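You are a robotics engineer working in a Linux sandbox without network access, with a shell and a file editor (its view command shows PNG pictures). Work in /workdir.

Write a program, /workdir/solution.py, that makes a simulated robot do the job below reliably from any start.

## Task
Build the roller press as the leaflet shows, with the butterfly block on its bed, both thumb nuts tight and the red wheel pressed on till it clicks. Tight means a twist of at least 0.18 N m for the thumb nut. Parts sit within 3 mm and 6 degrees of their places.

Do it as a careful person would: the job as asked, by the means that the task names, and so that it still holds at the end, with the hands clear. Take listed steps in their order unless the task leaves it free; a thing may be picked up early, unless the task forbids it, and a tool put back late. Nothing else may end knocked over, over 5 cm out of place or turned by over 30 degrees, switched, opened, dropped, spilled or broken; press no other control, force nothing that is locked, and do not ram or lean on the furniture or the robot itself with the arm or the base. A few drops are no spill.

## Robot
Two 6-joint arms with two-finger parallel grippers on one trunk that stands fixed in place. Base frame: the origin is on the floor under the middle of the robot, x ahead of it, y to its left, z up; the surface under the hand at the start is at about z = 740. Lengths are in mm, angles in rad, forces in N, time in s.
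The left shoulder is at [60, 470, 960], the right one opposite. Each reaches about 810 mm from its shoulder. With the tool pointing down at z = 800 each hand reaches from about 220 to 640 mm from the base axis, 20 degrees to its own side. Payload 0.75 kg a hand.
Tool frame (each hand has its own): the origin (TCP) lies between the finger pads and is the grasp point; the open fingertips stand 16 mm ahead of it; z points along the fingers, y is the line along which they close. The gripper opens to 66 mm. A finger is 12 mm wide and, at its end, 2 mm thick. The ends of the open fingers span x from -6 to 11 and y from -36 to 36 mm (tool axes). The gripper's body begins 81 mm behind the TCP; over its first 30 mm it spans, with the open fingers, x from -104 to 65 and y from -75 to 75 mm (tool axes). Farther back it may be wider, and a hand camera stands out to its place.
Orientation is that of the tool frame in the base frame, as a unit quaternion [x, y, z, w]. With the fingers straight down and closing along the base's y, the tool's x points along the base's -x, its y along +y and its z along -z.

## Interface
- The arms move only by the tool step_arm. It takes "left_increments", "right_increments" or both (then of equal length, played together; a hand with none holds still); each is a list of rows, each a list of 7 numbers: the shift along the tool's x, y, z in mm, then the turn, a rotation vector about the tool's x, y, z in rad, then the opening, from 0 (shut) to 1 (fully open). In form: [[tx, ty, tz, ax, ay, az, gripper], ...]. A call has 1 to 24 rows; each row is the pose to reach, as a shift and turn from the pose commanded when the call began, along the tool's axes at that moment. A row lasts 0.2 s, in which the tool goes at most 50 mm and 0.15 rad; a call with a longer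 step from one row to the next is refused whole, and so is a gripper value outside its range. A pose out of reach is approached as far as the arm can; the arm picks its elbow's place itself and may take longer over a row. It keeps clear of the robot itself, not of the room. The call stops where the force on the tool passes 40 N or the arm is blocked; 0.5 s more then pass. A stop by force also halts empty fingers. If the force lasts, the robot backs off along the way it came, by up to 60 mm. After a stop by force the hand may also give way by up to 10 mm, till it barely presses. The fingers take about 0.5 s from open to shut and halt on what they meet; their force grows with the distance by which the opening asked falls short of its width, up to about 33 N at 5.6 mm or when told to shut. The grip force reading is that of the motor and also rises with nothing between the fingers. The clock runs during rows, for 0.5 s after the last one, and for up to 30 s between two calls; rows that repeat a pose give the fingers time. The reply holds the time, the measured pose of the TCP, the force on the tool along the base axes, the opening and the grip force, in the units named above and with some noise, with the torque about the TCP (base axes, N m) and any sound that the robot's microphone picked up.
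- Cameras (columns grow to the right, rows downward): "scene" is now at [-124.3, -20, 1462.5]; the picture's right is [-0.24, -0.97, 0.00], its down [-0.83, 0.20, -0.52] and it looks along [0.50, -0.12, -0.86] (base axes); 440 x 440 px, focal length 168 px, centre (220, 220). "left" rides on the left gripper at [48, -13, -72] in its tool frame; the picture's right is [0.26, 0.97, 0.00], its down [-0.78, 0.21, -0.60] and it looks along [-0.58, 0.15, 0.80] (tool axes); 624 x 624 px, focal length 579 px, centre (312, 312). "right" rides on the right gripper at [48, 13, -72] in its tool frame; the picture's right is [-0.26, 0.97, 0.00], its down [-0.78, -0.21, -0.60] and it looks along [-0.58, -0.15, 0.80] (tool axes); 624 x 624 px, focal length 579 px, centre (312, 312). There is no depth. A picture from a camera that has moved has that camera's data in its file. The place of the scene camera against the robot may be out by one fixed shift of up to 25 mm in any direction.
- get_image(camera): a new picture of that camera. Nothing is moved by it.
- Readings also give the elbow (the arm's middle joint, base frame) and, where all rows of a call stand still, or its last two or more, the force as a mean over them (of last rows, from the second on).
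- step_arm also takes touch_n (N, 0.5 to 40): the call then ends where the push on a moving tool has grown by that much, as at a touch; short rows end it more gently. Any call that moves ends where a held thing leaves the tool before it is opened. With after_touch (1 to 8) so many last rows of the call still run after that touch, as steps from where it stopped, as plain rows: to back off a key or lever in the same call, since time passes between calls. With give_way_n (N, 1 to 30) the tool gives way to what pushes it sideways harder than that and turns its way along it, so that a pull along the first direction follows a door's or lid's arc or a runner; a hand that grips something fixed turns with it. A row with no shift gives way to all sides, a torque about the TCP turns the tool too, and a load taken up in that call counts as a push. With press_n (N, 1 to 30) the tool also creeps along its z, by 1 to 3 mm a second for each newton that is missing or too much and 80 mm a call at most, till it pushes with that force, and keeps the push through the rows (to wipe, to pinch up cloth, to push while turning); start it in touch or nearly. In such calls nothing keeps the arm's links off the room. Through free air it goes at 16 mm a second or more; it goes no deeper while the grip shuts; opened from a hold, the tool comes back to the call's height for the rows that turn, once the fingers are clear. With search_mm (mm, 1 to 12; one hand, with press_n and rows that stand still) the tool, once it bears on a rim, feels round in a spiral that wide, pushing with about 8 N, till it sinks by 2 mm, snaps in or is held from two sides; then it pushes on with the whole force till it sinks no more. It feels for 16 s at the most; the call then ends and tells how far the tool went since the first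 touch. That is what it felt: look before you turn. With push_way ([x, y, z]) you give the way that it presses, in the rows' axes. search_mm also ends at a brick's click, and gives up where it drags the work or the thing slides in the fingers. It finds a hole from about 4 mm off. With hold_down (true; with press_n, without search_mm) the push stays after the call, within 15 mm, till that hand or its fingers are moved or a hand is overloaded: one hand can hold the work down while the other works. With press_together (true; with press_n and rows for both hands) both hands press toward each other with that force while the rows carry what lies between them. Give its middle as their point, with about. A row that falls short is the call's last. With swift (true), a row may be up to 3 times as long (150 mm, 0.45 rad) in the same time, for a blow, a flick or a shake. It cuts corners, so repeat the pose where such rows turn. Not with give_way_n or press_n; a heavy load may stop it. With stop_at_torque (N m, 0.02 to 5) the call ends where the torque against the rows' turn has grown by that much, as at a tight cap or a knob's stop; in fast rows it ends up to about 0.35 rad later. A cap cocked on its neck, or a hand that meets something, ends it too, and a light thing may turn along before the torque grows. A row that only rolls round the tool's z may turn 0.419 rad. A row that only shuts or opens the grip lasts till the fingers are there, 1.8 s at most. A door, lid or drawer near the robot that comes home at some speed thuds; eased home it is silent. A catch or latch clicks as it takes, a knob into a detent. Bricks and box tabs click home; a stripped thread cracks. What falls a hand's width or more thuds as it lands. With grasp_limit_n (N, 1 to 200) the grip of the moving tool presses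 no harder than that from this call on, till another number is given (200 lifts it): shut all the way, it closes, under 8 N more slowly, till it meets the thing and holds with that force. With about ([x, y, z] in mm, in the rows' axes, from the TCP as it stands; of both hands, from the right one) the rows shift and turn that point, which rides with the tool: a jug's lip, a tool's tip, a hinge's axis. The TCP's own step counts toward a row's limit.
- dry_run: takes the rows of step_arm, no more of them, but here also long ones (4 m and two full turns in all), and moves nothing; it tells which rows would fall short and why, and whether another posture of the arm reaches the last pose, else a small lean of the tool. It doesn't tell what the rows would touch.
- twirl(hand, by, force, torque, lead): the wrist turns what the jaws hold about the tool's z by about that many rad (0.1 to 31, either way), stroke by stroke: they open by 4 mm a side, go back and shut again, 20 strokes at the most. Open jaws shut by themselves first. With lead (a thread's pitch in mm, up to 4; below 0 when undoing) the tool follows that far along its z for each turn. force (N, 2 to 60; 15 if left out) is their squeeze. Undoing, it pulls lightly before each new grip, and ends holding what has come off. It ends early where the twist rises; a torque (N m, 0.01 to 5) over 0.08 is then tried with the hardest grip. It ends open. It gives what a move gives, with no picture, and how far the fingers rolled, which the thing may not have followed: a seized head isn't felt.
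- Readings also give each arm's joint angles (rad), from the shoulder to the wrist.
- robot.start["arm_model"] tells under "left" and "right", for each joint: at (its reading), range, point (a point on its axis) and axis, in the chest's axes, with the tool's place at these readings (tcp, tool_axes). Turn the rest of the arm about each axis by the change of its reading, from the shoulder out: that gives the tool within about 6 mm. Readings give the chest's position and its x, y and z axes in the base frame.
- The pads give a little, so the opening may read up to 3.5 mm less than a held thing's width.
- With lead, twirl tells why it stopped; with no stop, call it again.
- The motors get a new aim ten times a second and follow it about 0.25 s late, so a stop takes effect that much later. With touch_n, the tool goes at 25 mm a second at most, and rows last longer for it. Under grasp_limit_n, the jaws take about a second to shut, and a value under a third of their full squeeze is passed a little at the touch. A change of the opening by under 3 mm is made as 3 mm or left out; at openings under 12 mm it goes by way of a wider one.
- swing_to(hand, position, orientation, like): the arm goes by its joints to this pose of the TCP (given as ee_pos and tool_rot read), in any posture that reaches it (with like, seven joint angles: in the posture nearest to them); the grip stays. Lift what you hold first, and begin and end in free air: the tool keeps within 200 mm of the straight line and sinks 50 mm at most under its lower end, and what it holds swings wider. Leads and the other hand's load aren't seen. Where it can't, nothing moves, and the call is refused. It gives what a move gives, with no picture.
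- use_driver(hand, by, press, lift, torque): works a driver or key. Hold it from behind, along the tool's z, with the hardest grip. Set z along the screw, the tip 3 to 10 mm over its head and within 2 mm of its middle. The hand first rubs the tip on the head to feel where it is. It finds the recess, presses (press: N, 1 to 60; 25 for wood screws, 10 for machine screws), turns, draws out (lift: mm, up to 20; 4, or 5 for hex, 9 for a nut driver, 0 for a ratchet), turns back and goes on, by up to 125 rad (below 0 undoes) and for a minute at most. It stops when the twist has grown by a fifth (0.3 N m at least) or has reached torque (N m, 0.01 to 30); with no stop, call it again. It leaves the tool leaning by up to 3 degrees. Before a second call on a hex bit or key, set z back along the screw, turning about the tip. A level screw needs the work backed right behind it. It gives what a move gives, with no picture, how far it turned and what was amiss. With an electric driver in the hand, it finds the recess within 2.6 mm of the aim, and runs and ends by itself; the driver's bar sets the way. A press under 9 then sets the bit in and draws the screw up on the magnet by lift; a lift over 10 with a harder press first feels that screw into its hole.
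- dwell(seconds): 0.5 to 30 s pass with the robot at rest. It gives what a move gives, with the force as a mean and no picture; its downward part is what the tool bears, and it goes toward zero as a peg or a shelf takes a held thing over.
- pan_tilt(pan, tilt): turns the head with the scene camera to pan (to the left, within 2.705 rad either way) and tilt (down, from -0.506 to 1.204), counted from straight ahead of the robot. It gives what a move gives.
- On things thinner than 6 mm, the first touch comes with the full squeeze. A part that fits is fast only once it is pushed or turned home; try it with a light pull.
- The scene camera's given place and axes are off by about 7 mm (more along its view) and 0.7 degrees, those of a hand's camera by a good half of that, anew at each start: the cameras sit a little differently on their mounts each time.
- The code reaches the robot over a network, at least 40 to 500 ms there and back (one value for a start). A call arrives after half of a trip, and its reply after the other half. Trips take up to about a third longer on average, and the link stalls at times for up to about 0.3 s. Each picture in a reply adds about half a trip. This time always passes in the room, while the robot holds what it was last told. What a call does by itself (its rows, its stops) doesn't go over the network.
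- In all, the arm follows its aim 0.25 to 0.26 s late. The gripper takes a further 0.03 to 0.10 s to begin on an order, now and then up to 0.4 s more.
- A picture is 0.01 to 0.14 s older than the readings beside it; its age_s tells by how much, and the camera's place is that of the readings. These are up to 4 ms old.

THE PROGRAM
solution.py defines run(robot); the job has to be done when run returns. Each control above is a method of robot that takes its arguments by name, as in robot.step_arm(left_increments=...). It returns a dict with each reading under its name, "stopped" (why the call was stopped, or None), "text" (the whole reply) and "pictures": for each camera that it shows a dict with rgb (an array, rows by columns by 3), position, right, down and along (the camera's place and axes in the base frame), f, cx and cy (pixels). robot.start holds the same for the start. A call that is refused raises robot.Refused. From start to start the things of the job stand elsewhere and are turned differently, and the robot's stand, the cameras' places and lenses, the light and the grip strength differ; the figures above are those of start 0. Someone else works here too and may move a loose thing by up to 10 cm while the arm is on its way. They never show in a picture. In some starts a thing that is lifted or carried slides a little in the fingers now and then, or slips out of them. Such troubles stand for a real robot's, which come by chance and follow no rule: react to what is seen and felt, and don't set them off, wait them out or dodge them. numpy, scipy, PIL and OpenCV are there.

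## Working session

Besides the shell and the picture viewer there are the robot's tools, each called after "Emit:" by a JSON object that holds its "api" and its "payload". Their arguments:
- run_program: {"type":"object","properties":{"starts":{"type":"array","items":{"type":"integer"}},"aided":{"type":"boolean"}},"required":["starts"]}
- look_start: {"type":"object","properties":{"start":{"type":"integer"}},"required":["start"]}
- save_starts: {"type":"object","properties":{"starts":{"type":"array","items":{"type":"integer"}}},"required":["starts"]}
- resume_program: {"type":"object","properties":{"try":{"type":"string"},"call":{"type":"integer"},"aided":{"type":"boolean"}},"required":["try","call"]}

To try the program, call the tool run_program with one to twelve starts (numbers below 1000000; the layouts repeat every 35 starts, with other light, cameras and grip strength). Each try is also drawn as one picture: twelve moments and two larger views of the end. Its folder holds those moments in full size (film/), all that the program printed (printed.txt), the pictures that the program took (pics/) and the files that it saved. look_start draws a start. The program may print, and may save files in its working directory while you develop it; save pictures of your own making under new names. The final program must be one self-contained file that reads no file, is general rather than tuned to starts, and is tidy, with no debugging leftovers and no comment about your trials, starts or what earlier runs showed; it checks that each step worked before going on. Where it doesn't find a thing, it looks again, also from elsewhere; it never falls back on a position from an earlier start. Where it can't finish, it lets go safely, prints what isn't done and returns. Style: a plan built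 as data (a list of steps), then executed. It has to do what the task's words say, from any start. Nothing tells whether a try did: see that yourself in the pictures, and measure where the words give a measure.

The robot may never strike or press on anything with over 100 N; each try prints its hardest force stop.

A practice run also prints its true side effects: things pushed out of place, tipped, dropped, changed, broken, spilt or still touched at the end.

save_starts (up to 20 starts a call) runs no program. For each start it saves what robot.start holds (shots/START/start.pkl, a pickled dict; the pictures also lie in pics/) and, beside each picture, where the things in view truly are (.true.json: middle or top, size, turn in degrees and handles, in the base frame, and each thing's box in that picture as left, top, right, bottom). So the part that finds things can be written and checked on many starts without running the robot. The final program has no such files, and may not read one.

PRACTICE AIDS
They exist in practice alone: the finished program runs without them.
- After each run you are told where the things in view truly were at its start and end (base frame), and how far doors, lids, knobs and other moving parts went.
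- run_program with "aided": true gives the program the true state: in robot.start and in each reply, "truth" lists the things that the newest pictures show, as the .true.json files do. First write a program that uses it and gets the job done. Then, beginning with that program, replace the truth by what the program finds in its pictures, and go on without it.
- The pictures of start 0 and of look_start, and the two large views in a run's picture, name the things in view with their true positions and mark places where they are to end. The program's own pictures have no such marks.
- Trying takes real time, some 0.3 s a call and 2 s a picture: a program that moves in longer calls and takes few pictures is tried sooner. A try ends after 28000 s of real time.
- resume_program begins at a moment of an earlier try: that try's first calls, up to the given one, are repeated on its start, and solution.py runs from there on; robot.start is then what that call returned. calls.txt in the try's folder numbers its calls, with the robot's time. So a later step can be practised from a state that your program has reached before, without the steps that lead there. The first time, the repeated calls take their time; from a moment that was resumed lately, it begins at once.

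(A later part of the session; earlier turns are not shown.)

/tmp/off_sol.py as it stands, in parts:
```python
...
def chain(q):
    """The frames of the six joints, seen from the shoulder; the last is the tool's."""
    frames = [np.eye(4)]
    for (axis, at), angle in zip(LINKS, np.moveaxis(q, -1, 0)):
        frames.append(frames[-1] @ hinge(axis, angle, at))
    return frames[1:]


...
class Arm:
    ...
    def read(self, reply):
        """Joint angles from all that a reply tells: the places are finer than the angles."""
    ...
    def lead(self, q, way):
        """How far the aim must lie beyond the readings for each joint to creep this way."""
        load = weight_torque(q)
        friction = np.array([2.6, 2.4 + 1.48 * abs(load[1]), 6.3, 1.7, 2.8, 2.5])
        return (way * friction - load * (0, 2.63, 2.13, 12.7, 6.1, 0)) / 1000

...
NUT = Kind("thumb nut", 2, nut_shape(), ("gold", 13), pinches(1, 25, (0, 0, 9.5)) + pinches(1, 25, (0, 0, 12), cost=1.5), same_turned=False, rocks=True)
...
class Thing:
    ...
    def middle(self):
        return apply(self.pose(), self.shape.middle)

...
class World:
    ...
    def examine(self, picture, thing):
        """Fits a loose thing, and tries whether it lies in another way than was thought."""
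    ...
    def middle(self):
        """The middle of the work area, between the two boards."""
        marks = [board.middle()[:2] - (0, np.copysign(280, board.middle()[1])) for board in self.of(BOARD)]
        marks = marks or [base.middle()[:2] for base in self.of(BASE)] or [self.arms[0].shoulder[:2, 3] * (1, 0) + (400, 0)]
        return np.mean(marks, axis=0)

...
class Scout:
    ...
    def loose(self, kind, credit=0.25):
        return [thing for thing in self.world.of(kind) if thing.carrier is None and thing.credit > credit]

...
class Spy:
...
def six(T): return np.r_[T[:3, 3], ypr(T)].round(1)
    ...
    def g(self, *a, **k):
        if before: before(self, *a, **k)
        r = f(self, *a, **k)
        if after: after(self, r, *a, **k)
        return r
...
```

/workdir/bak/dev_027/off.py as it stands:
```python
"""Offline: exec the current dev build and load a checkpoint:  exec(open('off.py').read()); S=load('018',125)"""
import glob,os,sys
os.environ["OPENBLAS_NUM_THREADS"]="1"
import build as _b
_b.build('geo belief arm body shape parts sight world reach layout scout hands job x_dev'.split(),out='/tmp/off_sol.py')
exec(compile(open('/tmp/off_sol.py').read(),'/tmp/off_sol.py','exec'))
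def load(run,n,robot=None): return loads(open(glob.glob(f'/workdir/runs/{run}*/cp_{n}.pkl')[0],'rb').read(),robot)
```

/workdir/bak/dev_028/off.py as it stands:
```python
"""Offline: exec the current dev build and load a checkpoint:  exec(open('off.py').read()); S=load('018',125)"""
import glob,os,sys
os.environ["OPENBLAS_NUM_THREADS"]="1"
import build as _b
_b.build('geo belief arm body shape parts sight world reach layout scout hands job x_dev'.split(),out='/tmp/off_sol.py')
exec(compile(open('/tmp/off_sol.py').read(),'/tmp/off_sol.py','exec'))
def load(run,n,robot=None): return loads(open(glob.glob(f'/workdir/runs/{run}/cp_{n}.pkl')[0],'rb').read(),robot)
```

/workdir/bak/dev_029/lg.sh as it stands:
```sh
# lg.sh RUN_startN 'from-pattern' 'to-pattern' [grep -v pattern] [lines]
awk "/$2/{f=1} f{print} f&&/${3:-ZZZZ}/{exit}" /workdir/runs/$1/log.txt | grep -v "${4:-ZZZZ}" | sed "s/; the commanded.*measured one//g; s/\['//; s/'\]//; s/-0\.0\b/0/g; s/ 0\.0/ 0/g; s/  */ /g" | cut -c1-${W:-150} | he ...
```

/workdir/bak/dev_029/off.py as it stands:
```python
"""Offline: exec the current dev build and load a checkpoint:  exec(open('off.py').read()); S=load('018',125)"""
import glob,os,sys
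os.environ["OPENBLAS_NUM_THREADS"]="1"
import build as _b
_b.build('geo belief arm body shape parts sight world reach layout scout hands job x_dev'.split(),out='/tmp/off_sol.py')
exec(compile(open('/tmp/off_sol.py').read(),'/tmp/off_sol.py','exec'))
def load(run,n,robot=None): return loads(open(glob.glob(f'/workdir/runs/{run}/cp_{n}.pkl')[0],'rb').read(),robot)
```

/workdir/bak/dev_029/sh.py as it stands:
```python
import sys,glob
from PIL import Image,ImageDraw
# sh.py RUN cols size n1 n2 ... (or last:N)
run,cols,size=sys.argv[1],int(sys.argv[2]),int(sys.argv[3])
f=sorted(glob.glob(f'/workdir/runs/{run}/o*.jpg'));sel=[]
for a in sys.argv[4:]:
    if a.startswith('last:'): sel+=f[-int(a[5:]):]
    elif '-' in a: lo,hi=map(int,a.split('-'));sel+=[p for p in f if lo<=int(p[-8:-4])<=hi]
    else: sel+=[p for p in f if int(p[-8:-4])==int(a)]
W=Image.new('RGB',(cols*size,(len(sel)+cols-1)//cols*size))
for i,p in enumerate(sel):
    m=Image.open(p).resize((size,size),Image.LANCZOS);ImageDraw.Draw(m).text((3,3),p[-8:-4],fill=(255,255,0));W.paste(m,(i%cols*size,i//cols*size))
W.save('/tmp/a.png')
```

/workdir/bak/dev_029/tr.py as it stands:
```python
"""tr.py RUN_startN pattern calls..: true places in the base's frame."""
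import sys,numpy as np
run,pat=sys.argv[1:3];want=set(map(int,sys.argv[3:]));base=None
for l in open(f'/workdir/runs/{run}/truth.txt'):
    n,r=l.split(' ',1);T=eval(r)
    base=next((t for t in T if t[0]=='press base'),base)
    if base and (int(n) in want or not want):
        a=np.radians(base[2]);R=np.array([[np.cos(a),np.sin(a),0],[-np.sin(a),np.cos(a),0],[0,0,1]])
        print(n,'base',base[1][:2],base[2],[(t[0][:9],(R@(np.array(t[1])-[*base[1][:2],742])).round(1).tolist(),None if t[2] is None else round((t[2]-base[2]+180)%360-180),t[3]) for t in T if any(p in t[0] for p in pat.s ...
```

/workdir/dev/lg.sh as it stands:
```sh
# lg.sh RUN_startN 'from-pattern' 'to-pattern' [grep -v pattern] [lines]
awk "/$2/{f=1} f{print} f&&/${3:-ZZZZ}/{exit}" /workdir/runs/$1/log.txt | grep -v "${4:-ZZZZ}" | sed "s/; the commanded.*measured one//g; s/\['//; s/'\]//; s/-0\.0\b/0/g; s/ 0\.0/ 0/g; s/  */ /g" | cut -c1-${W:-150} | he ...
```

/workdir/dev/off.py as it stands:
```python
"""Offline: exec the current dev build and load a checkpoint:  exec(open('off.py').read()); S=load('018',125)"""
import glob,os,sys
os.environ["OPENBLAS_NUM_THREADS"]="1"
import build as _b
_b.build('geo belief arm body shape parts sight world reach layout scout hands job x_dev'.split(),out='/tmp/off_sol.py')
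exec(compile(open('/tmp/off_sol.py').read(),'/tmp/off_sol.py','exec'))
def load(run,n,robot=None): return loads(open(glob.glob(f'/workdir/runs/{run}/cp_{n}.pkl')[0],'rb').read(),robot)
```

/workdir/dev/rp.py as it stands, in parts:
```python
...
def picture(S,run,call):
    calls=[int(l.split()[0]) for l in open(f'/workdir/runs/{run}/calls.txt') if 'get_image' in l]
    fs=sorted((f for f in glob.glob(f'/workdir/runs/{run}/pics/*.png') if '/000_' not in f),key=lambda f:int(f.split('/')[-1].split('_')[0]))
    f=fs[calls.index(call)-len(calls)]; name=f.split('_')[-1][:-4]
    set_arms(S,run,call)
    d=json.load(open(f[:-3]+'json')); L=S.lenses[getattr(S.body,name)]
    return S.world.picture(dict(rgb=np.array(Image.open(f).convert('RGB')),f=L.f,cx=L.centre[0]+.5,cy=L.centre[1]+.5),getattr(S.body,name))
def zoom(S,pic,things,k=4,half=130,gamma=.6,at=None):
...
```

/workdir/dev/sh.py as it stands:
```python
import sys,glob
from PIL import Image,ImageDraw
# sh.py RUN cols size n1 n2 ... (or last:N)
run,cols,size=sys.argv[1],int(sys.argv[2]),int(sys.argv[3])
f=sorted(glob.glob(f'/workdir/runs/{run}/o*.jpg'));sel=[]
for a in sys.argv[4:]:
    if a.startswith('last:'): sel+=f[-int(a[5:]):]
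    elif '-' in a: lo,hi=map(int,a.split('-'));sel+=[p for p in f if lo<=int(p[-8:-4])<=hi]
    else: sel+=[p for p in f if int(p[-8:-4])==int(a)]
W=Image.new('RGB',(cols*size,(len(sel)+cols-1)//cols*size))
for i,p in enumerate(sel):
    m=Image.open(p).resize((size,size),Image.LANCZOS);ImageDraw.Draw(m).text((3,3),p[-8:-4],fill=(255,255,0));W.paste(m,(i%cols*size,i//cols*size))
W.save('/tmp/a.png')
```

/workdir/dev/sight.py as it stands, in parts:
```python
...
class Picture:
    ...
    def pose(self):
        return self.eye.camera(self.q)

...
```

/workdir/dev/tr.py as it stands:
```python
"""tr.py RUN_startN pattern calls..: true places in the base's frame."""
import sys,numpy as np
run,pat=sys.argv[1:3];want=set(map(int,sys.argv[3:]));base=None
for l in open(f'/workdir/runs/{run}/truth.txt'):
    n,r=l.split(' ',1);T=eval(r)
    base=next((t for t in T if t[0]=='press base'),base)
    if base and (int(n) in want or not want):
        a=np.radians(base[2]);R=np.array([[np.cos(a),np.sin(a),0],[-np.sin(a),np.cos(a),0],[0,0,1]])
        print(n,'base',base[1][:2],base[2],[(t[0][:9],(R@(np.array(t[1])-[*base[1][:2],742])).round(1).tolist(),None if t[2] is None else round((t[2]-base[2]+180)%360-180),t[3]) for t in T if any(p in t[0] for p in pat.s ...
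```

```bash
cd /workdir/dev; cat > /tmp/t.py <<'E'
exec(open('rp.py').read())
S=load('029_start11',1019)
for run in ('029_start11','029_start7','029_start26','029_start30'):
  M=np.loadtxt(f'/workdir/runs/{run}/motors.txt')
  for side,a in ((1,S.body.left),(0,S.body.right)):
    m=M[M[:,1]==side]; last=m[0,2:8]; out=[]
    for r in m:
        q,aim,way=r[2:8],r[8:14],r[14:20]
        if (abs(q-last)[1:3]>0.03).all():
            want=aim-a.lead(q,way)
            d=(chain(q)[-1]-chain(want)[-1])[:3,3]
            out.append((r[0],*d))
        last=q
    out=np.array(out)
    print(run,a.name)
    print('  '+' | '.join(f'{int(g[0,0])}: '+' '.join(f'{x:.0f}' for x in np.median(g[:,1:],0)) for g in np.array_split(out,len(out)//5)))
E
python3 - < /tmp/t.py
```

```text
029_start11 left
  8: 0 -0 0 | 46: 0 -1 -0 | 82: -0 0 0 | 154: -1 0 -1 | 193: -0 -0 -0 | 227: 0 -0 -0 | 261: -0 -0 -1 | 317: 1 1 -0 | 352: 0 -1 -0 | 427: 0 -2 -9 | 482: -1 0 -7 | 526: 0 -1 -8 | 581: 0 -2 -8 | 622: 1 -1 -8 | 693: 0 -1 -8 | 1021: -0 1 -7 | 1060: -0 2 -9 | 1088: -0 2 -8 | 1117: 0 -5 -0 | 1127: -1 1 -7 | 1144: -1 1 -9
029_start11 right
  18: -0 -0 0 | 43: 1 0 1 | 79: 4 -8 -1 | 113: 0 -1 1 | 208: -0 0 -0 | 289: -0 1 0 | 400: 0 -0 1 | 424: -1 -0 -0 | 459: 1 -0 1 | 534: -1 0 0 | 603: 0 -0 -0 | 659: -1 -1 -1 | 684: 0 0 -0 | 801: 1 0 -1 | 979: 0 -0 -1 | 1001: 0 -0 -2 | 1099: 1 0 -1
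029_start7 left
  8: -0 -0 0 | 37: 1 -1 1 | 70: -0 -0 1 | 126: 1 1 -0 | 160: -0 -0 -1 | 194: -1 0 -1 | 256: 0 -1 1 | 291: 0 1 -0 | 325: -0 -0 -1 | 363: -0 -1 -1 | 429: 0 0 -1 | 485: 0 -1 -1 | 526: -0 -0 -1 | 595: -0 -0 -1 | 699: 1 0 -1 | 858: -1 -0 -0 | 1034: -0 -1 0 | 1103: 0 -1 -0 | 1128: 0 -0 1 | 1185: -0 -0 -1 | 1204: 0 -0 -0
029_start7 right
  18: -0 -0 0 | 43: -0 -0 1 | 73: -0 -0 0 | 112: 0 -0 -0 | 239: -0 -0 0 | 252: -1 -0 -0 | 277: 0 -0 -0 | 365: -1 -0 0 | 445: 0 -1 0 | 481: -0 -0 0 | 523: 0 -1 0 | 559: 0 -0 -0 | 603: 0 0 0 | 620: 0 -0 0 | 656: -0 -1 0 | 700: -1 0 -1 | 724: 1 -1 0 | 842: 0 1 -1 | 1086: 0 -0 -1 | 1119: 1 1 -0 | 1163: 0 0 -0
029_start26 left
  8: 0 -0 -0 | 32: 0 -0 0 | 68: 0 -0 -0 | 136: 1 0 -2 | 172: 0 -0 -0 | 207: 0 -0 -0 | 282: 1 -1 0 | 303: 1 -1 -0 | 350: 0 1 -3 | 389: 1 -1 -0 | 430: 1 -1 -1 | 543: -0 -0 -0 | 621: 0 -1 0 | 689: -0 -1 -1 | 739: 0 -1 0 | 799: 1 -1 0 | 847: 1 -1 0 | 1165: 0 -1 -0 | 1237: 0 -0 -1
029_start26 right
  19: -0 -0 0 | 38: -0 -0 0 | 71: -0 -0 1 | 99: 0 -0 1 | 168: -1 -0 -0 | 239: 0 0 1 | 276: -0 0 1 | 324: -0 0 -1 | 360: -0 -0 -0 | 504: -0 -1 -0 | 634: 0 -0 0 | 691: -0 -0 0 | 756: -0 -0 -0 | 790: -0 -0 0 | 833: -1 -0 -1 | 867: -0 -0 -0 | 976: -1 -0 -1 | 992: 0 -1 -1 | 1221: -0 -0 -1
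029_start30 left
  8: 0 0 -0 | 49: 0 -0 -0 | 116: 0 -0 -1 | 191: 0 -1 -1 | 242: 0 -1 0 | 296: 0 -1 -2 | 324: 1 -1 1 | 373: 1 -1 -0 | 394: 1 -1 1 | 410: 1 -1 -1 | 471: 1 -0 -0 | 556: 0 -1 -1 | 609: 1 0 -0 | 680: 0 -0 -0
029_start30 right
  18: 0 -0 -0 | 40: -0 -0 0 | 96: -0 -0 -1 | 152: -1 -1 -0 | 186: -0 0 1 | 243: -1 -1 -0 | 254: -0 -1 -0 | 309: -1 -1 -1 | 357: -0 -0 -0 | 428: -1 -0 0 | 474: -0 -0 -0 | 500: -1 -1 -0 | 538: -2 -1 -1 | 612: -0 0 0 | 662: -1 -1 -1 | 701: -1 -1 -0 | 740: -1 -0 -1
```

```bash
cd /workdir/dev; awk '{n=substr($1,2)+0} n>=375 && n<=432' ../runs/029_start11/log.txt | cut -c1-330 | grep -v " see " | head -30;  cat > /tmp/t.py <<'E'
exec(open('rp.py').read())
run='029_start11'
S=load(run,1019); a=S.body.left
m=np.loadtxt(f'/workdir/runs/{run}/motors.txt')
m=m[(m[:,1]==1)&(m[:,0]>=365)&(m[:,0]<432)]
last=m[0,2:8]
for r in m:
    q,aim,way=r[2:8],r[8:14],r[14:20]
    print(int(r[0]),'way',way.astype(int),'aim-q',((aim-q)*1000).round().astype(int),'err',((q-aim+a.lead(q,way))*1000).round().astype(int),r[20:23],r[26],chain(q)[-1][:3,3].round()+a.shoulder[:3,3])
    last=q
E
python3 - < /tmp/t.py
```

```text
[377 672]    adv ['off -0.7 0.1 6.9 -0.2 -0.0 -0.3'] F 0.8 -2.0 1.7 w 11.4
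[379 672]   ENTERED bed rest 0.0 0.0 0.0
[380 674]    bring -0.5 ['off -0.7 -0.6 1.0 0.1 -0.0 0.1'] F 1.7 -1.5 11.1 w 11.4
[382 674] release ['off -0.1 -0.4 -0.2 -0.3 -0.9 0.0'] F 1.7 -1.5 11.1 w 11.4
[388 681] DONE bed rest off 0.3 -0.4 -0.1 -0.2 -1.5 0.3
[388 681] CHECKPOINT bed rest cpu 107
[388 681] STEP 7 bed
[388 681] take right bed lean 0 w 56 498.3 -242.8 751.7 -0.2 0.3 -90.0
[390 686]   exam bed e76 p95 s100 u3 498.1 -242.9 752.1 -0.1 0.1 -90.0
[395 693]   took 55.2 0.8 -0.9 1.4 0.0 0.2 -0.0
[396 696] step_arm {} STOP:stopped in row 5 (right hand): the held thing left the tool; the commanded pose is now the measured one stopped in row 5 (right hand): the held thing left the tool; the commanded pose is now the measured one
[396 696] TROUBLE stopped in row 5 (right hand): the held thing left the tool; the commanded pose is now the measured one
[397 697] FORGET bed 498.9 -243.5 786.2
[397 697] release [] F 4.2 2.3 -3.5 w 0.0
[404 712] STEP 7 bed
[410 723] take right bed lean 0 w 56 499.3 -243.8 752.7 -0.2 0.2 -90.2
[412 728]   exam bed e88 p97 s15 u2 499.4 -243.7 752.3 -0.2 -0.1 -90.3
[417 735]   took 55.2 -0.9 -0.4 0.9 -0.2 -0.2 0.0
[430 764]   attend eyes 2 q 1.1 0.6 1.5 -0.0 1.1 -2.1
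[431 766]    bring 13 ['off -0.5 0.1 12.6 0.2 0.2 0.1'] F 1.4 1.9 0.5 w 55.2
365 way [-1 -1 -1  1  1 -1] aim-q [ -1 -43 -17   2   1  -8] err [-1  1  2 -3  2  5] [ 1.6 -0.8 -4.5] 11.4 [569. 146. 830.]
367 way [-1 -1  1  1 -1 -1] aim-q [ -4 -38  -9   3   0  -8] err [ 1 -1  7 -2 -4  5] [ 3.2 -4.5 -2.8] 11.4 [386. -39. 895.]
368 way [-1  1  1 -1 -1  1] aim-q [ -1 -11   3   0  -1  -1] err [-1  3 -4 -3 -3  3] [ 0.3 -1.2  2.2] 11.4 [386. -41. 836.]
374 way [-1  1  1  1 -1 -1] aim-q [ -3 -10  -3   6  -4  -7] err [ 0  2  1 -5  0  4] [-1.4  3.   0.9] 11.4 [386. -40. 827.]
377 way [ 1  1  1  1 -1  1] aim-q [  5 -10   1  -3  -4   4] err [-2  1 -3  4  0 -2] [ 0.8 -2.   1.7] 11.4 [386. -41. 816.]
380 way [ 1  1  1 -1 -1  1] aim-q [  2 -10   7  -3 -11   5] err [ 1  2 -9  0  7 -2] [ 1.7 -1.5 11.1] 11.4 [387. -41. 811.]
383 way [ 1  1  1 -1 -1  1] aim-q [  1 -23  -8   0  -3  -2] err [ 2 14  7 -3 -1  5] [-1.7  1.7 -2.3] 11.4 [386. -41. 811.]
384 way [ 1  1  1 -1 -1  1] aim-q [  0 -23  -7   0  -5  -2] err [ 2 15  5 -3  1  5] [-3.9  5.1 -1. ] 19.4 [386. -41. 812.]
385 way [ 1 -1  1  1  1  1] aim-q [  2 -42   2  -1  -2  -1] err [ 1  3 -4  2  4  3] [ 4.8 -8.8 -2.9] 19.4 [383. -25. 853.]
386 way [ 1 -1  1  1  1  1] aim-q [  2 -41  -1  -3   2  -1] err [ 1  2 -1  4  0  3] [-0.6  2.7  0.1] 66.0 [383. -25. 853.]
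397 way [ 1 -1  1  1  1  1] aim-q [ -1 -29  -5  -1  -5   0] err [  4 -10   3   1   7   2] [-4.8  7.1  0.7] 66.0 [383. -25. 851.]
420 way [ 1 -1  1  1  1  1] aim-q [  4 -63   8   0   2   3] err [ -2  24 -10   0   0  -1] [ 6.1 -7.3 -2. ] 66.0 [381. -17. 868.]
421 way [ 1 -1  1  1  1  1] aim-q [ 21 -29  -3  -7   6  26] err [-18  16   1   8  -3 -23] [ 4.8 -1.3  1.6] 66.0 [ 288.  417. 1015.]
427 way [-1  1 -1 -1 -1  1] aim-q [  1 -34   1  -7  -7  10] err [ -4  28 -14   3   3  -8] [-3.8  4.3 -0.2] 66.0 [337.  81. 885.]
428 way [-1  1 -1 -1 -1  1] aim-q [  0 -28  -6  -3   1   0] err [-3 22 -8  0 -5  2] [-3.5  5.3  0.3] 66.0 [337.  81. 881.]
```

```bash
cd /workdir/dev; sed -n 33,341p world.py
```

```text
class Thing:
    """A thing whose pose is known relative to what carries it: the table, a hand or the base."""

    def __init__(self, kind, belief, T, cov):
        self.kind, self.shape, self.belief = kind, kind.shape, belief
        self.carrier, self.place = None, belief.add(T, cov)
        self.credit, self.way_out = 0.0, np.array(UP)
        self.width = self.opening = OPEN

    def pose(self):
        return self.place.value if self.carrier is None else self.carrier.pose() @ self.place.value

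    def middle(self):
        return apply(self.pose(), self.shape.middle)

    def doubt(self):
        J = np.zeros((6, len(self.belief.cov))) if self.carrier is None else self.carrier.doubt()
        J[:, self.place.at] += adjoint(self.pose())
        return J

    def relative(self, frame):
        """How this thing moves against another thing or a hand with each unknown, in its own axes."""
        return adjoint(inv(self.pose())) @ (self.doubt() - (0 if frame is None else frame.doubt()))

    def hand_to(self, carrier):
        T = self.pose()
        self.belief.rebase(self.place, self.relative(carrier))
        self.carrier, self.place.value = carrier, T if carrier is None else inv(carrier.pose()) @ T

    def turn(self, twin):
        """Counts the thing as turned in a way that leaves it looking the same."""
        J = np.zeros((6, len(self.belief.cov)))
        J[:, self.place.at] = adjoint(inv(twin))
        self.belief.rebase(self.place, J)
        self.place.value = self.place.value @ twin

    def unsettle(self, mm, degrees):
        self.belief.loosen(self.place, upright_cov(self.pose(), mm, degrees))

    def slide(self, mm, degrees):
        """Adds doubt as to how a thing sits between the fingers."""
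        self.belief.loosen(self.place, grip_cov(self.place.value, (mm, 0.4, mm), (0.6, degrees, 0.6)))

    def pin(self, frame, local, sigma):
        """Takes in that the thing has this pose in the frame, give or take sigma along its own axes."""
        error = untwist(inv(self.pose()) @ (local if frame is None else frame.pose() @ local))
        self.belief.impose(self.relative(frame), error, sigma)

    def lay_flat(self):
        T = self.pose()
        level = pose((*T[:2, 3], TABLE + 2 * (self.kind is BASE)), rot("z", yaw_of(T)))
        self.pin(None, level, spread((1e3, 1e3, 0.3), (0.05, 0.05, 1e3)))


class World:
    """The things on the table, as the pictures show them."""

    def __init__(self, belief, arms):
        self.belief, self.arms, self.things = belief, arms, []
        self.missed, self.stands, self.snags = {}, [], []

    def of(self, kind):
        """The things of a kind, the best attested first."""
        return sorted((thing for thing in self.things if thing.kind is kind), key=lambda thing: -thing.credit)[:kind.count]

    def real(self):
        return [thing for thing in self.things if thing in self.of(thing.kind)]

    def picture(self, data, eye):
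        back = inv(eye.camera())
        covers = [(ROBOT_PLATE, back, 0)]
        for arm in self.arms:
            J = adjoint(inv(arm.tool())) @ (arm.doubt() - eye.camera_doubt(eye.q))
            unsure = min(np.sqrt(np.trace((J @ self.belief.cov @ J.T)[:3, :3])), 10)
            covers += [(solid, back @ T, 0.5 + unsure) for solid, T in arm_solids(arm)[:2 if arm is eye else 5]]
        return Picture(data, eye, covers)

    def blockers(self, picture, but=None):
        back = inv(picture.pose())
        others = [thing for thing in self.real() if thing is not but and thing.kind is not BOARD and thing.credit > 0.3]
        return picture.covers + [(thing.shape, back @ thing.pose(), 0.15) for thing in others]

    def sight_doubt(self, picture, thing):
        J = adjoint(inv(thing.pose())) @ (thing.doubt() - picture.eye.camera_doubt(picture.q))
        return J, J @ self.belief.cov @ J.T

    def fit(self, picture, thing, more=0):
        cov = self.sight_doubt(picture, thing)[1] + 3 * self.floor(picture, thing) + more
        known = thing.carrier is not None or thing.credit > 1
        return picture.fit(thing.shape, inv(picture.pose()) @ thing.pose(), cov, self.blockers(picture, thing), known=known)

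    def learn(self, picture, thing, fit):
        J = self.sight_doubt(picture, thing)[0]
        trusted = thing.kind is BASE or thing.credit > 0.55 and not thing.kind.fixed
        self.belief.measure(J, fit.pull, fit.information, self.floor(picture, thing), None if trusted else thing.place)

    def floor(self, picture, thing):
        """How finely a pose can be told from a picture at best."""
        ray = apply(inv(thing.pose()), picture.pose()[:3, 3]) - thing.shape.middle
        mm = 0.25 * np.linalg.norm(ray) / picture.f + 2 * thing.kind.fixed
        cov = np.diag(spread(mm, 0.05 + 30 * mm / thing.shape.radius) ** 2)
        cov[:3, :3] += np.outer(ray, ray) * max(0.15 / thing.shape.radius, 0.005 * (thing.kind is not BASE)) ** 2
        A = adjoint(pose(thing.shape.middle))
        return A @ cov @ A.T

    def match(self, picture, thing):
        """Fits a thing to a picture, also where it has shifted, and learns from the fit if it is a good one."""
        fit = self.fit(picture, thing)
        if fit and fit.share > (0.12 if thing.shape.radius > 70 else 0.3) and (fit.quality < 0.65 or fit.surprise > 25):
            if thing.carrier is picture.eye:
                fit = self.fit_slid(picture, thing, fit) or fit
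            elif thing.carrier not in self.arms:
                fit = self.fit_shoved(picture, thing, fit) or fit
        if fit and thing.kind is BASE and thing.credit > 1 and fit.share > 0.25 and fit.edges < 0.3:
            fit = self.retrieve(picture, thing) or fit
        if fit and fit.good:
            self.learn(picture, thing, fit)
        return fit

    def fit_shoved(self, picture, thing, fit):
        """A clearly better fit, if there is one, of a thing that may have been shoved a little."""
        wide = self.fit(picture, thing, upright_cov(thing.pose(), 6, 4))
        if wide is None or wide.verdict < max(fit.verdict + 0.12, 0.15):
            return None
        thing.unsettle(6, 4)
        return wide

    def retrieve(self, picture, base):
        """A good fit, if there is one, of the base round about where it was, after it has been pushed far."""
        C, before, doubt = picture.pose(), base.pose(), ((9, 9, 0), (0, 0, 6))
        ray, near = apply(inv(C) @ before, BASE.patch), (0, -22, 22)
        guesses = [before @ pose((x, y, 0), rot("z", 0.6 * a)) for x, y, a in itertools.product(near, repeat=3)]
        finds = [C @ fit.T for fit in contenders(picture, BASE, [ray / ray[2]], picture.covers)]
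        guesses += [pose((*T[:2, 3], before[2, 3]), rot("z", yaw_of(T))) for T in finds if T[:3, 0] @ before[:3, 0] > 0]

        def trial(T):
            base.place.value = T
            fit = self.fit(picture, base, upright_cov(T, *doubt))
            return fit.edges if fit and fit.good and fit.share > 0.15 else 0

        if trial(max(guesses, key=trial)) < 0.5:
            base.place.value = before
            return None
        base.unsettle(*doubt)
        return self.fit(picture, base)

    def fit_slid(self, picture, thing, fit):
        """A clearly better fit, if there is one, of a thing that may have swung or slid between the fingers."""
        tool, hold, blockers = thing.carrier.tool(), thing.place.value, self.blockers(picture, thing)
        hand, cov = inv(picture.pose()) @ tool, self.sight_doubt(picture, thing)[1] + self.floor(picture, thing)
        guesses = [shifted(hold, -by * tool[2, :3] * (1, 0, 1)) for by in (0, 5, 10, 15)]
        guesses += [PAD @ pose(R=rot("y", angle)) @ inv(PAD) @ hold for angle in (-40, -25, -12, 12, 25, 40)]
        fits = [picture.fit(thing.shape, hand @ T, cov + grip_cov(T, (3, 0.5, 3), (0.5, 5, 0.5)), blockers, known=True) for T in guesses]
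        best = max(filter(None, fits), key=lambda fit: fit.quality * min(fit.share, 0.5), default=None)
        if best is None or best.quality < max(0.48, fit.verdict + 0.6):
            return None
        change = untwist(inv(hand @ PAD) @ best.T @ inv(hold) @ PAD) * (1, 0, 1, 0, 1, 0)
        thing.place.value = PAD @ twist(change) @ inv(PAD) @ hold
        thing.slide(2, 3)
        return self.fit(picture, thing)

    def match_fingers(self, picture):
        """Learns from the hand's own fingertips how its camera sits. False if they are not made out."""
        arm, floor = picture.eye, np.diag(spread(0.15, 0.2) ** 2)
        tips = Shape(mirrored([finger_pieces()[0] + (0, arm.width / 2, 0)], 1), ["black"], step=1)
        J = adjoint(inv(arm.tool())) @ (arm.doubt() - arm.camera_doubt(arm.q))
        cov, T = J @ self.belief.cov @ J.T + floor, inv(arm.lens.value)
        fits = [picture.fit(tips, T, cov, [], shifted(T, by)) for by in [(0, 0, 0), *4 * np.eye(3), *-4 * np.eye(3)]]
        fit = max(filter(None, fits), key=lambda fit: fit.edges, default=None)
        if fit is None or fit.edges < 0.6:
            return False
        self.belief.measure(J, fit.pull, fit.information, floor)
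        return True

    def examine(self, picture, thing):
        """Fits a loose thing, and tries whether it lies in another way than was thought."""
        fit = self.match(picture, thing)
        doubtful = fit and fit.share > 0.6 and fit.quality < (0.7 if thing.kind.rocks else 0.4)
        if doubtful and thing.credit <= 1 and not thing.kind.fixed:
            fit = self.challenge(picture, thing, fit)
        if fit and fit.good and thing.kind is WHEEL:
            self.find_hole(picture, thing)
        return fit

    def find_hole(self, picture, wheel):
        """Tells the wheel's two faces apart by the dark hole in one of them."""
        T = inv(picture.pose()) @ wheel.pose()
        facing = unit(inv(T)[:3, 3])[0]
        rings = apply(T, flat(np.vstack([circle(1.8, n=8), circle(9, n=8)]), 0, 9 * np.sign(facing)))
        if abs(facing) > 0.25 and picture.shows(rings, self.blockers(picture, wheel)).all():
            x, y = picture.pixels(rings).round().astype(int).T
            inner, outer = np.median(picture.rgb[y, x, 0].reshape(2, 8), axis=1)
            if (inner < 0.8 * outer) != (facing < 0):
                wheel.turn(pose(R=rot("z", 180)))

    def review(self, picture):
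        """Checks the loose things against a picture and forgets those that have gone."""
        for thing in sorted(self.things, key=lambda thing: -thing.credit * thing.shape.radius):
            if thing.carrier is None:
                fit = self.examine(picture, thing)
                if fit and fit.share > 0.35 and thing.credit <= 1:
                    thing.credit = min(thing.credit + fit.share * fit.verdict, 1)
                if thing.credit < 0:
                    self.forget(thing)
                elif any(other.credit >= thing.credit for other in self.rivals(thing.kind, thing.pose()) if other is not thing):
                    self.things.remove(thing)

    def rivals(self, kind, T):
        return [thing for thing in self.things if thing.kind.fixed == kind.fixed and clash(thing, kind, T)]

    def forget(self, thing):
        self.things.remove(thing)
        self.missed[thing.kind] = np.append(thing.middle()[:2], TABLE)

    def middle(self):
        """The middle of the work area, between the two boards."""
        marks = [board.middle()[:2] - (0, np.copysign(280, board.middle()[1])) for board in self.of(BOARD)]
        marks = marks or [base.middle()[:2] for base in self.of(BASE)] or [self.arms[0].shoulder[:2, 3] * (1, 0) + (400, 0)]
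        return np.mean(marks, axis=0)

    def overhang(self, T):
        """How far the base, in this pose, sticks out over the table's front edge."""
        return self.middle()[0] - 200 - apply(T, BASE.shape.corners)[:, 0].min()

    def on_table(self, point):
        behind = [apply(inv(leaflet.pose()), point) for leaflet in self.of(LEAFLET)]
        return 200 < point[0] < 950 and abs(point[1]) < 750 and not any(x > -10 and abs(y) < 220 for x, y, _ in behind)

    def search(self, picture, kind, tries=8):
        """Looks all over a picture for things of a kind that are not known yet."""
        C, blockers = picture.pose(), self.blockers(picture)

        def wanted(ray):
            point = meets(C, ray, kind.height)
            return self.on_table(point) and picture.shows(apply(inv(C), [point]), [(solid, T, 2) for solid, T, _ in blockers])[0]

        reach = np.linalg.norm(meets(C, np.array([0, 0, 1]), kind.height) - C[:3, 3])
        rays = itertools.islice(picture.blobs(kind.paint, kind.girth * picture.f / reach, wanted), tries)
        for fit in contenders(picture, kind, rays, blockers):
            if fit.share > 0.45 and fit.quality > 0.5 and self.on_table(apply(C @ fit.T, kind.shape.middle)):
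                self.adopt(picture, kind, fit)

    def challenge(self, picture, thing, fit):
        """Tries whether a loose thing lies in quite another way than was thought; gives the better fit."""
        ray = apply(inv(picture.pose()) @ thing.pose(), thing.kind.patch)
        for rival in contenders(picture, thing.kind, [ray / ray[2]], self.blockers(picture, thing))[:1]:
            unlike = min(shape_gap(thing.shape, rival.T @ twin, fit.T) for twin in thing.kind.twins) > 0.22
            if unlike and rival.quality > max(fit.quality + 0.05, 0.5):
                self.settle(picture, thing, rival)
                return rival
        return fit

    def settle(self, picture, thing, fit):
        """Forgets where a thing was, and takes it to rest on the table as the fit has it."""
        T = picture.pose() @ fit.T
        rest = shifted(T, (0, 0, TABLE + thing.kind.rise(T) - apply(T, thing.shape.middle)[2]))
        thing.carrier, thing.place.value = None, rest
        self.belief.loosen(thing.place, upright_cov(T, (60, 60, 5), 20), keep=0)
        fit.pull = fit.information @ untwist(inv(rest) @ T)
        thing.credit = 0.0
        self.learn(picture, thing, fit)
        thing.credit = fit.share * fit.verdict
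        if thing.kind is BOARD:
            thing.lay_flat()

    def adopt(self, picture, kind, fit):
        """Takes a find for a thing, unless a better one fills that space."""
        T, credit = picture.pose() @ fit.T, fit.share * fit.verdict
        rivals = self.rivals(kind, T)
        if any(thing.credit >= credit for thing in rivals):
            return
        thing = Thing(kind, self.belief, T, np.zeros(6))
        self.settle(picture, thing, fit)
        self.things = [other for other in self.things if other not in rivals] + [thing]
        if kind is WHEEL:
            self.find_hole(picture, thing)


def meets(camera, ray, height):
    """Where a camera's ray comes down to a height over the table."""
    way = camera[:3, :3] @ ray
    return camera[:3, 3] + way * (TABLE + height - camera[2, 3]) / min(way[2], -0.05)


def contenders(picture, kind, rays, blockers):
    """The fits of a kind that rests on the table near these rays, the best first."""
    C, shape, guesses, fits = picture.pose(), kind.shape, [], []
    for ray in rays:
        patches = [apply(T, kind.patch) for T in kind.stances]
        poses = inv(C) @ [shifted(T, meets(C, ray, patch[2]) - patch) for T, patch in zip(kind.stances, patches)]
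        guesses += picture.scan(shape, poses, [1 if T[2, 2] > 0.8 else 0.85 for T in kind.stances])
    guesses = [T for score, T in sorted(guesses, key=lambda guess: -guess[0])[:4 + 3 * kind.count] if score > 0.12]
    guesses += [T @ pose(R=rot("z", 180)) for T in guesses[:2] if not (kind.same_turned or kind.fixed or kind is NUT)]
    for T in guesses:
        middle = apply(T, shape.middle)
        T = shifted(C @ T, meets(C, middle, kind.rise(C @ T)) - apply(C, middle))
        cov = upright_cov(T, 4 + shape.radius / 25, (8, 8, 8) if kind.rocks else (2.5, 2.5, 6))
        fits.append(picture.fit(shape, inv(C) @ T, cov, blockers))
    return sorted(filter(None, fits), key=lambda fit: -fit.share * fit.verdict)


def clash(thing, kind, T):
    """Whether a thing of this kind at T would stand in much the same place as the thing."""
    A = inv(thing.pose()) @ T
    if kind.fixed:
        return kind is thing.kind and np.linalg.norm(A[:2, 3]) < 260
    inside = [(a.distance(apply(M, b.spots)) < 2).mean() for a, b, M in ((thing.shape, kind.shape, A), (kind.shape, thing.shape, inv(A)))]
    return max(inside) > 0.25
```

```bash
cd /workdir/dev; python3 sh.py 029_start30 3 500 741 745 747 753 760; python3 tr.py 029_start30 'nut' | tail -5; grep -h "nut" ../runs/029_start30/truth.txt | tail -3 | tr ')' '\n' | grep -i nut; W=140 sh lg.sh 029_start11 'STEP 13' 'before screw' 'see ' 40
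```

```text
737 base [341.0, -133.0] 81.0 []
738 base [341.0, -133.0] 81.0 []
747 base [341.0, -133.0] 81.0 []
753 base [341.0, -133.0] 81.0 []
760 base [341.0, -133.0] 81.0 [('thumb nut', [67.4, 15.7, 157.0], 35, 20)]
, ('thumb nut', [397.0, -499.0, 753.0], 72.0, 0
, ('thumb nut', [364.0, -542.0, 753.0], 104.0, 0
, ('thumb nut', [397.0, -499.0, 753.0], 72.0, 0
, ('thumb nut', [364.0, -542.0, 775.0], 104.0, 0
, ('thumb nut', [397.0, -499.0, 753.0], 72.0, 0
, ('thumb nut', [336.0, -64.0, 899.0], 116.0, 20
[681 1138] STEP 13 thumb nut
[681 1138] take right thumb nut lean 1 w 25 386.3 -324.0 745.1 -0.9 -0.5 -180.0
[685 1149] exam thumb nut e60 p82 s100 u4 386.2 -324.0 745.2 -1.1 -0.9 -179.9
[690 1155] took 25.0 -1.3 -0.3 0.8 0 -0.1 0.2
[702 1186] attend eyes 2 q 1.1 0.8 0.8 0 1.5 -2.7
[703 1188] bring 17 off 0.3 -0.2 17.9 0 0.2 -0.1 F 5.6 11.9 -0.4 w 25.0
[706 1190] adv off -0.3 -0.7 7.8 0.1 0.2 0 F -0.5 -0.4 7.7 w 24.8
[708 1190] ENTERED thumb nut 0 0 0
[708 1190] CHECKPOINT before screw cpu 146
```

View /tmp/a.png

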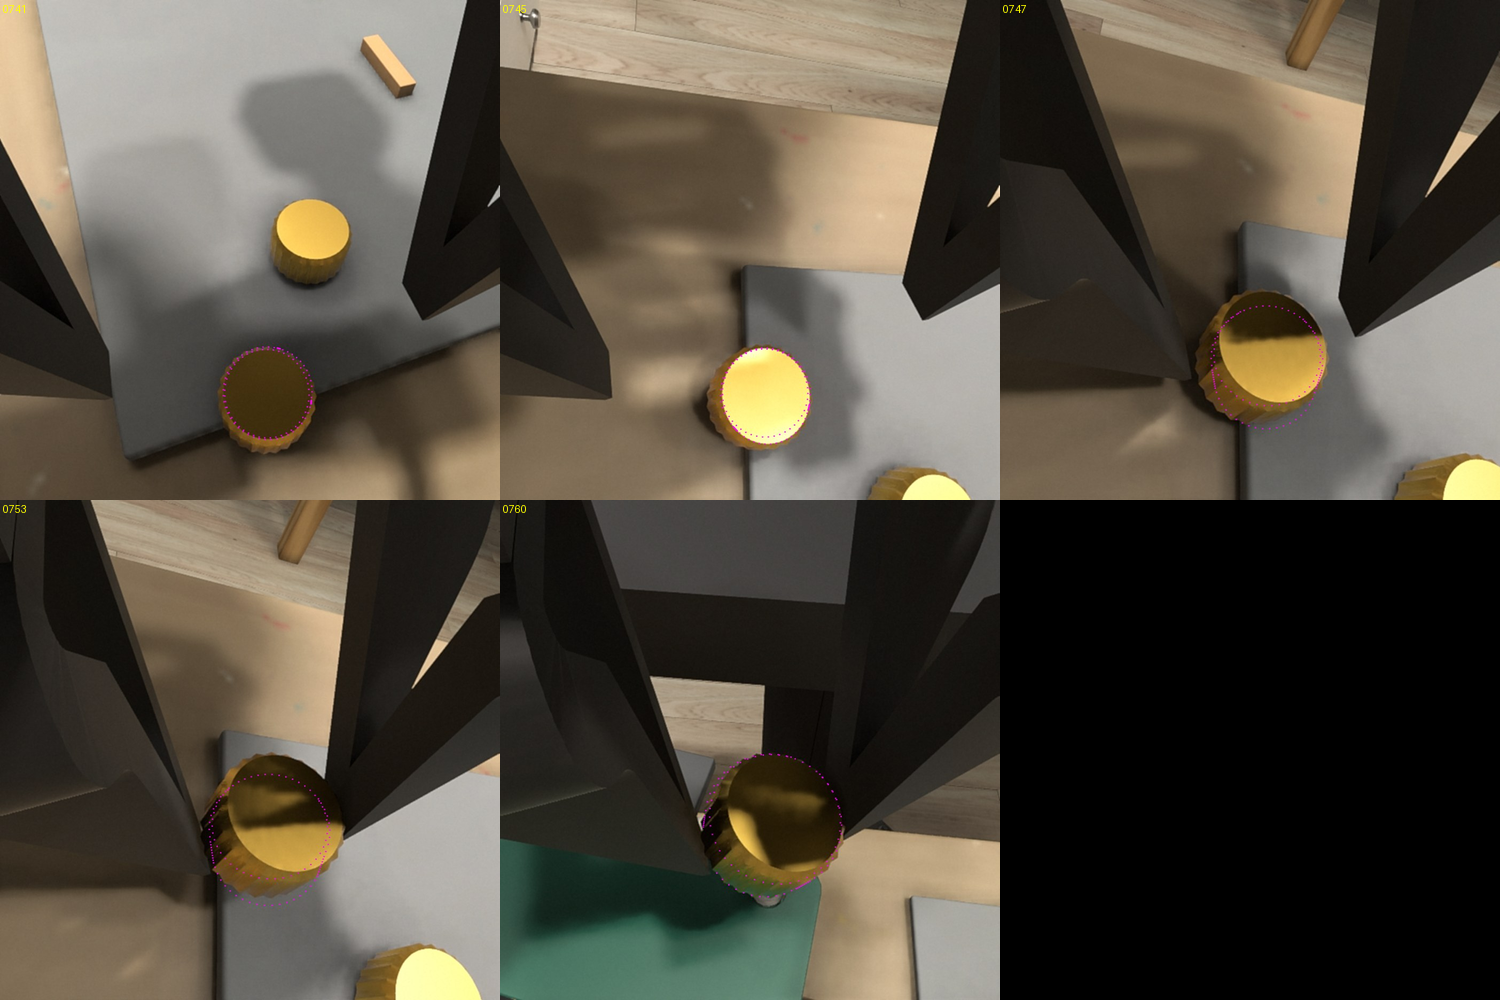

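```bash
cd /workdir/dev; cat > /tmp/t.py <<'E'
exec(open('rp.py').read())
ims=[]
S=load('029_start11',708); nut=S.steps[13].thing
for c in (707,708):
    pic=picture(S,'029_start11',c); ims+=zoom(S,pic,[nut],k=4 if c==708 else 8,half=100 if c==708 else 50)
S=load('029_start11',681); nut=sorted(S.loose(NUT),key=lambda t:abs(t.middle()[1]+324))[0]
pic=picture(S,'029_start11',685); f=S.world.examine(pic,nut); print(f.edges,f.paint,six(nut.pose())); ims+=zoom(S,pic,[nut],k=5,half=80)
Image.fromarray(np.vstack([np.hstack(ims[::2]),np.hstack(ims[1::2])])).resize((1800,1200)).save('/tmp/a.png')
E
python3 - < /tmp/t.py; sed -n 60,245p sight.py
```

```text
0.6002207605679095 0.8187454342842102 [ 386.2 -324.   745.3   -1.1   -0.9 -179.9]
            self._maps["slopes"] = [clear * ((xx * c * c + 2 * xy * c * s + yy * s * s) / (xx + yy + 1e-3)) ** 4
                                    for c, s in circle(1, n=16)[:8].astype(np.float32)]
        return self._maps["slopes"]

    def shows(self, points, blockers):
        """Which points lie within the picture with nothing in front of them."""
        u = self.pixels(points)
        clear = (points[:, 2] > 15) & (u > 3).all(1) & (u < self.size - 4).all(1)
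        for solid, T, grow in blockers:
            middle = apply(T, solid.middle)
            along = np.clip(points @ middle / (points * points).sum(1), 0, 1)
            k = np.flatnonzero(clear & (np.linalg.norm(along[:, None] * points - middle, axis=1) < solid.radius + grow))
            if len(k):
                back = inv(T)
                clear[k] = ~solid.hides(back[:3, 3], apply(back, points[k]), grow)
        return clear

    def edge_lines(self, shape, T, blockers, most=400):
        """For the edge points in view: pixel, normal, weight, and how the pose moves them along the normal."""
        k, outline = shape.edges_from(inv(T)[:3, 3])
        total = len(k)
        keep = np.flatnonzero(self.shows(apply(T, shape.points[k]), blockers))
        share = len(keep) / max(total, 1)
        keep = keep[np.unique(np.linspace(0, len(keep) - 1, min(most, len(keep))).astype(int))]
        k, P = k[keep], apply(T, shape.points[k[keep]])
        u = self.pixels(P)
        t = unit(self.pixels(P + 0.05 * shape.along[k] @ T[:3, :3].T) - u + 1e-12)
        n = np.c_[-t[:, 1], t[:, 0]]
        g = self.f / P[:, 2:] * np.c_[n, -(n * P[:, :2]).sum(1) / P[:, 2]] @ T[:3, :3]
        J = np.c_[g, np.cross(shape.points[k], g)]
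        if shape.spin is not None:
            J[:, 3 + shape.spin] = 0
        return u, n, np.where(outline[keep], 1, 0.5), J, share

    def peaks(self, u, n, reach):
        """The sharpest edges that cross each normal within reach: their offsets and how clear they are."""
        s = np.arange(-reach - 3, reach + 3.1, 0.5)
        lines = u[:, None] + s[:, None] * n[:, None]
        across = []
        for side in (-2, -1, 0, 1, 2):
            at = (lines + side * (n[:, None, ::-1] * (1, -1))).astype(np.float32)
            across.append(cv2.remap(self.tones, at[..., 0], at[..., 1], cv2.INTER_LINEAR, borderMode=cv2.BORDER_REPLICATE))
        change = np.array(across)[:, :, 4:] - np.array(across)[:, :, :-4]
        slope = np.linalg.norm(change.mean(0), axis=2) / 2
        steady = 2 * slope / (np.linalg.norm(change, axis=3).mean(0) + 0.3)
        before, here, after = slope[:, 3:-5], slope[:, 4:-4], slope[:, 5:-3]
        sharp = np.maximum(here - 0.7 * np.minimum(slope[:, :-8], slope[:, 8:]), 0) * steady[:, 4:-4] ** 2
        clear = np.where((here >= before) & (here > after), sharp ** 2 / (sharp ** 2 + 6), 0)
        offset = s[6:-6] + 0.25 * (before - after) / np.minimum(before - 2 * here + after, -1e-6)
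        best = np.argsort(-clear, axis=1)[:, :int(2 + reach / 3)]
        clear = np.take_along_axis(clear, best, 1)
        return np.where(clear > 0, np.take_along_axis(offset, best, 1), 0), clear

    def fit(self, shape, start, cov, blockers, guess=None, known=False):
        """The pose near start, within the doubt cov, at which the shape's edges lie best on the picture's.

        The paint counts for little if it is known what the thing is."""
        stiff, root = inv(cov), np.linalg.cholesky(cov)
        rng = np.random.default_rng(0)
        T = start if guess is None else guess
        for wide in (1, 0.25, 0, 0):
            u, n, weight, J, share = self.edge_lines(shape, T, blockers, 150 if wide else 400)
            if len(u) < 15:
                return None
            home = untwist(inv(T) @ start)
            blur = wide * np.percentile(np.linalg.norm(J @ root, axis=1), 80)
            if wide and blur < 0.6:
                continue
            offset, clear = self.peaks(u, n, min(int(2.5 * blur + 2.5), 60))
            worth = weight[:, None] * clear * min(1, 60 / weight.sum())
            tries = np.zeros((1, 6))
            if wide:
                tries = np.vstack([tries, wide * rng.normal(size=(500, 6)) * rng.uniform(0.3, 1.4, (500, 1)) @ root.T])
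            for sigma, keep in zip(np.geomspace(max(blur / 2.5, 0.9), 0.7, 6), (40, 40, 20, 20, 10, 10)):
                miss = offset - (tries @ J.T)[..., None]
                near = worth * np.exp(-0.5 * np.minimum((miss / sigma) ** 2, 50))
                score = near.max(2).sum(1) - 0.25 * ((tries - home) @ stiff * (tries - home)).sum(1)
                top = np.argsort(-score)[:keep]
                nearest = near[top].argmax(2)[..., None]
                w = np.take_along_axis(near[top], nearest, 2)[..., 0] / (0.7 * sigma) ** 2
                miss = np.take_along_axis(miss[top], nearest, 2)[..., 0]
                information = J.T * w[:, None] @ J
                pull = (w * miss) @ J
                step = np.linalg.solve(information + stiff, (pull + (home - tries[top]) @ stiff)[..., None])[..., 0]
                tries = tries[top] + step
            T = T @ twist(tries[0])
        moved = untwist(inv(start) @ T)
        hit = (clear * np.exp(-0.5 * (offset - J @ tries[0][:, None]) ** 2 / 0.9 ** 2)).max(1)
        overall, across = hit @ weight / weight.sum(), weight * (circle(1, n=12)[:6] @ n.T) ** 4
        edges = np.sqrt(overall * ((across @ hit + 4 * overall) / (across.sum(1) + 4)).min())
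        return Fit(T, information[0], pull[0] + information[0] @ (moved - step[0]), edges,
                   max(self.paint_match(shape, T, blockers), 0.7 * known), share, moved @ stiff @ moved)

    def paint_match(self, shape, T, blockers):
        k = shape.spots_from(inv(T)[:3, 3])
        k = k[self.shows(apply(T, shape.spots[k]), blockers)]
        x, y = self.pixels(apply(T, shape.spots[k])).round().astype(int).T
        shares = [(self.paint(name)[y, x][shape.paint[k] == name]) for name in set(shape.paint[k])]
        weights = [np.sqrt(len(share)) for share in shares]
        return np.average([share.mean() for share in shares], weights=weights) if shares else 0.5

    def scan(self, shape, poses, odds, count=5):
        """Slides the shape over the picture near each pose; gives the best few with their scores."""
        radius = shape.radius * self.f / apply(poses[0], shape.middle)[2]
        cell = max(1, round(2 ** (round(2 * np.log2(radius / 18)) / 2)))
        reach, names = int(0.8 * radius / cell) + 2, sorted(set(shape.paint) - {""})
        maps = self._coarse(cell, names)
        edges, spots = (np.array(k) for k in zip(*(shape.glance(eye) for eye in inv(poses)[:, :3, 3])))
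        turned = lambda points: points @ poses[:, :3, :3].transpose(0, 2, 1) + poses[:, None, :3, 3]
        u = self.pixels(turned(shape.points[edges]))
        t = self.pixels(turned(shape.points[edges] + 0.1 * shape.along[edges])) - u
        layer = np.round(np.arctan2(t[..., 0], -t[..., 1]) / (np.pi / 8)).astype(int) % 8
        windows = np.lib.stride_tricks.sliding_window_view(maps, (2 * reach + 1,) * 2, axis=(1, 2))

        def mean(layers, at):
            x, y = np.moveaxis(np.clip(((at + 0.5) // cell).astype(int) + 48 - reach, 0, windows.shape[1] - 1), -1, 0)
            return sum(windows[layers[:, i], y[:, i], x[:, i]] for i in range(layers.shape[1])) / layers.shape[1]

        paint = mean(8 + np.searchsorted(names, shape.paint[spots]), self.pixels(turned(shape.spots[spots])))
        scores = (mean(layer, u) * paint ** 2).reshape(len(poses), -1) * np.c_[odds]
        found = []
        for i in np.argsort(-scores.max(1))[:40]:
            y, x = np.divmod(scores[i].argmax(), 2 * reach + 1)
            depth = apply(poses[i], shape.middle)[2]
            T = shifted(poses[i], np.array([x - reach, y - reach, 0]) * cell * depth / self.f)
            if len(found) < count and all(shape_gap(shape, T, other) > 0.22 for _, other in found):
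                found.append((scores[i].max(), T))
        return found

    def covered(self):
        """Where the robot fills the picture."""
        if "covered" not in self._maps:
            mask = np.zeros(self.rgb.shape[:2], np.uint8)
            for solid, T, _ in self.covers:
                for piece in solid.pieces:
                    points = apply(T, piece)
                    if (points[:, 2] > 5).all():
                        cv2.fillConvexPoly(mask, cv2.convexHull(self.pixels(points).astype(np.int32)), 1)
            self._maps["covered"] = cv2.dilate(mask, np.ones((9, 9))) > 0
        return self._maps["covered"]

    def _coarse(self, cell, names):
        layers = []
        for name in [*range(8), *names]:
            if (name, cell) not in self._maps:
                painted = isinstance(name, str)
                fine = self.paint(name) if painted else cv2.dilate(self.slopes()[name], np.ones((cell | 1, cell | 1)))
                unseen = 0.6 if painted else 0.15
                fine = np.where(self.covered(), np.float32(unseen), fine)
                small = cv2.resize(fine, None, fx=1 / cell, fy=1 / cell, interpolation=cv2.INTER_AREA)
                self._maps[name, cell] = np.pad(cv2.GaussianBlur(small, (0, 0), 0.8), 48, constant_values=unseen)
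            layers.append(self._maps[name, cell])
        return np.array(layers)

    def blobs(self, name, radius, wanted):
        """The middles of patches of a paint, of about this radius in pixels."""
        paint = cv2.resize(self.paint(name) * ~self.covered(), None, fx=0.25, fy=0.25, interpolation=cv2.INTER_AREA)
        busy = cv2.resize(np.max(self.slopes(), axis=0), paint.shape[::-1], interpolation=cv2.INTER_AREA)
        full = cv2.GaussianBlur(paint, (0, 0), radius / 10)
        heat = full * cv2.GaussianBlur(busy * cv2.dilate(paint, np.ones((3, 3))), (0, 0), radius / 7) * (full > 0.2)
        while heat.max() > 0.004:
            y, x = np.unravel_index(heat.argmax(), heat.shape)
            cv2.circle(heat, (int(x), int(y)), int(radius / 4) + 1, 0, -1)
            ray = np.r_[(np.array([x, y]) * 4 + 1.5 - self.centre) / self.f, 1]
            if wanted(ray):
                yield ray


def shape_gap(shape, A, B):
    """How unlike two poses of a shape are, in radii."""
    step = untwist(inv(A) @ B)
    turn = np.linalg.norm(step[3:])
    if shape.spin is not None:
        turn = np.linalg.norm(A[:3, shape.spin] - B[:3, shape.spin])
    return turn + np.linalg.norm(apply(A, shape.middle) - apply(B, shape.middle)) / shape.radius


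class Fit:
    """A pose fitted to a picture: how sure it is, and how well edges and paint bear it out."""

    def __init__(self, T, information, pull, edges, paint, share, surprise):
        self.T, self.information, self.pull = T, information, pull
        self.edges, self.paint, self.share, self.surprise = edges, paint, share, surprise
        self.quality = edges * min(1, paint / 0.8)
        self.good = self.quality > 0.45 and surprise < 40
        self.verdict = self.quality - 0.4 if surprise < 40 else -0.3
```

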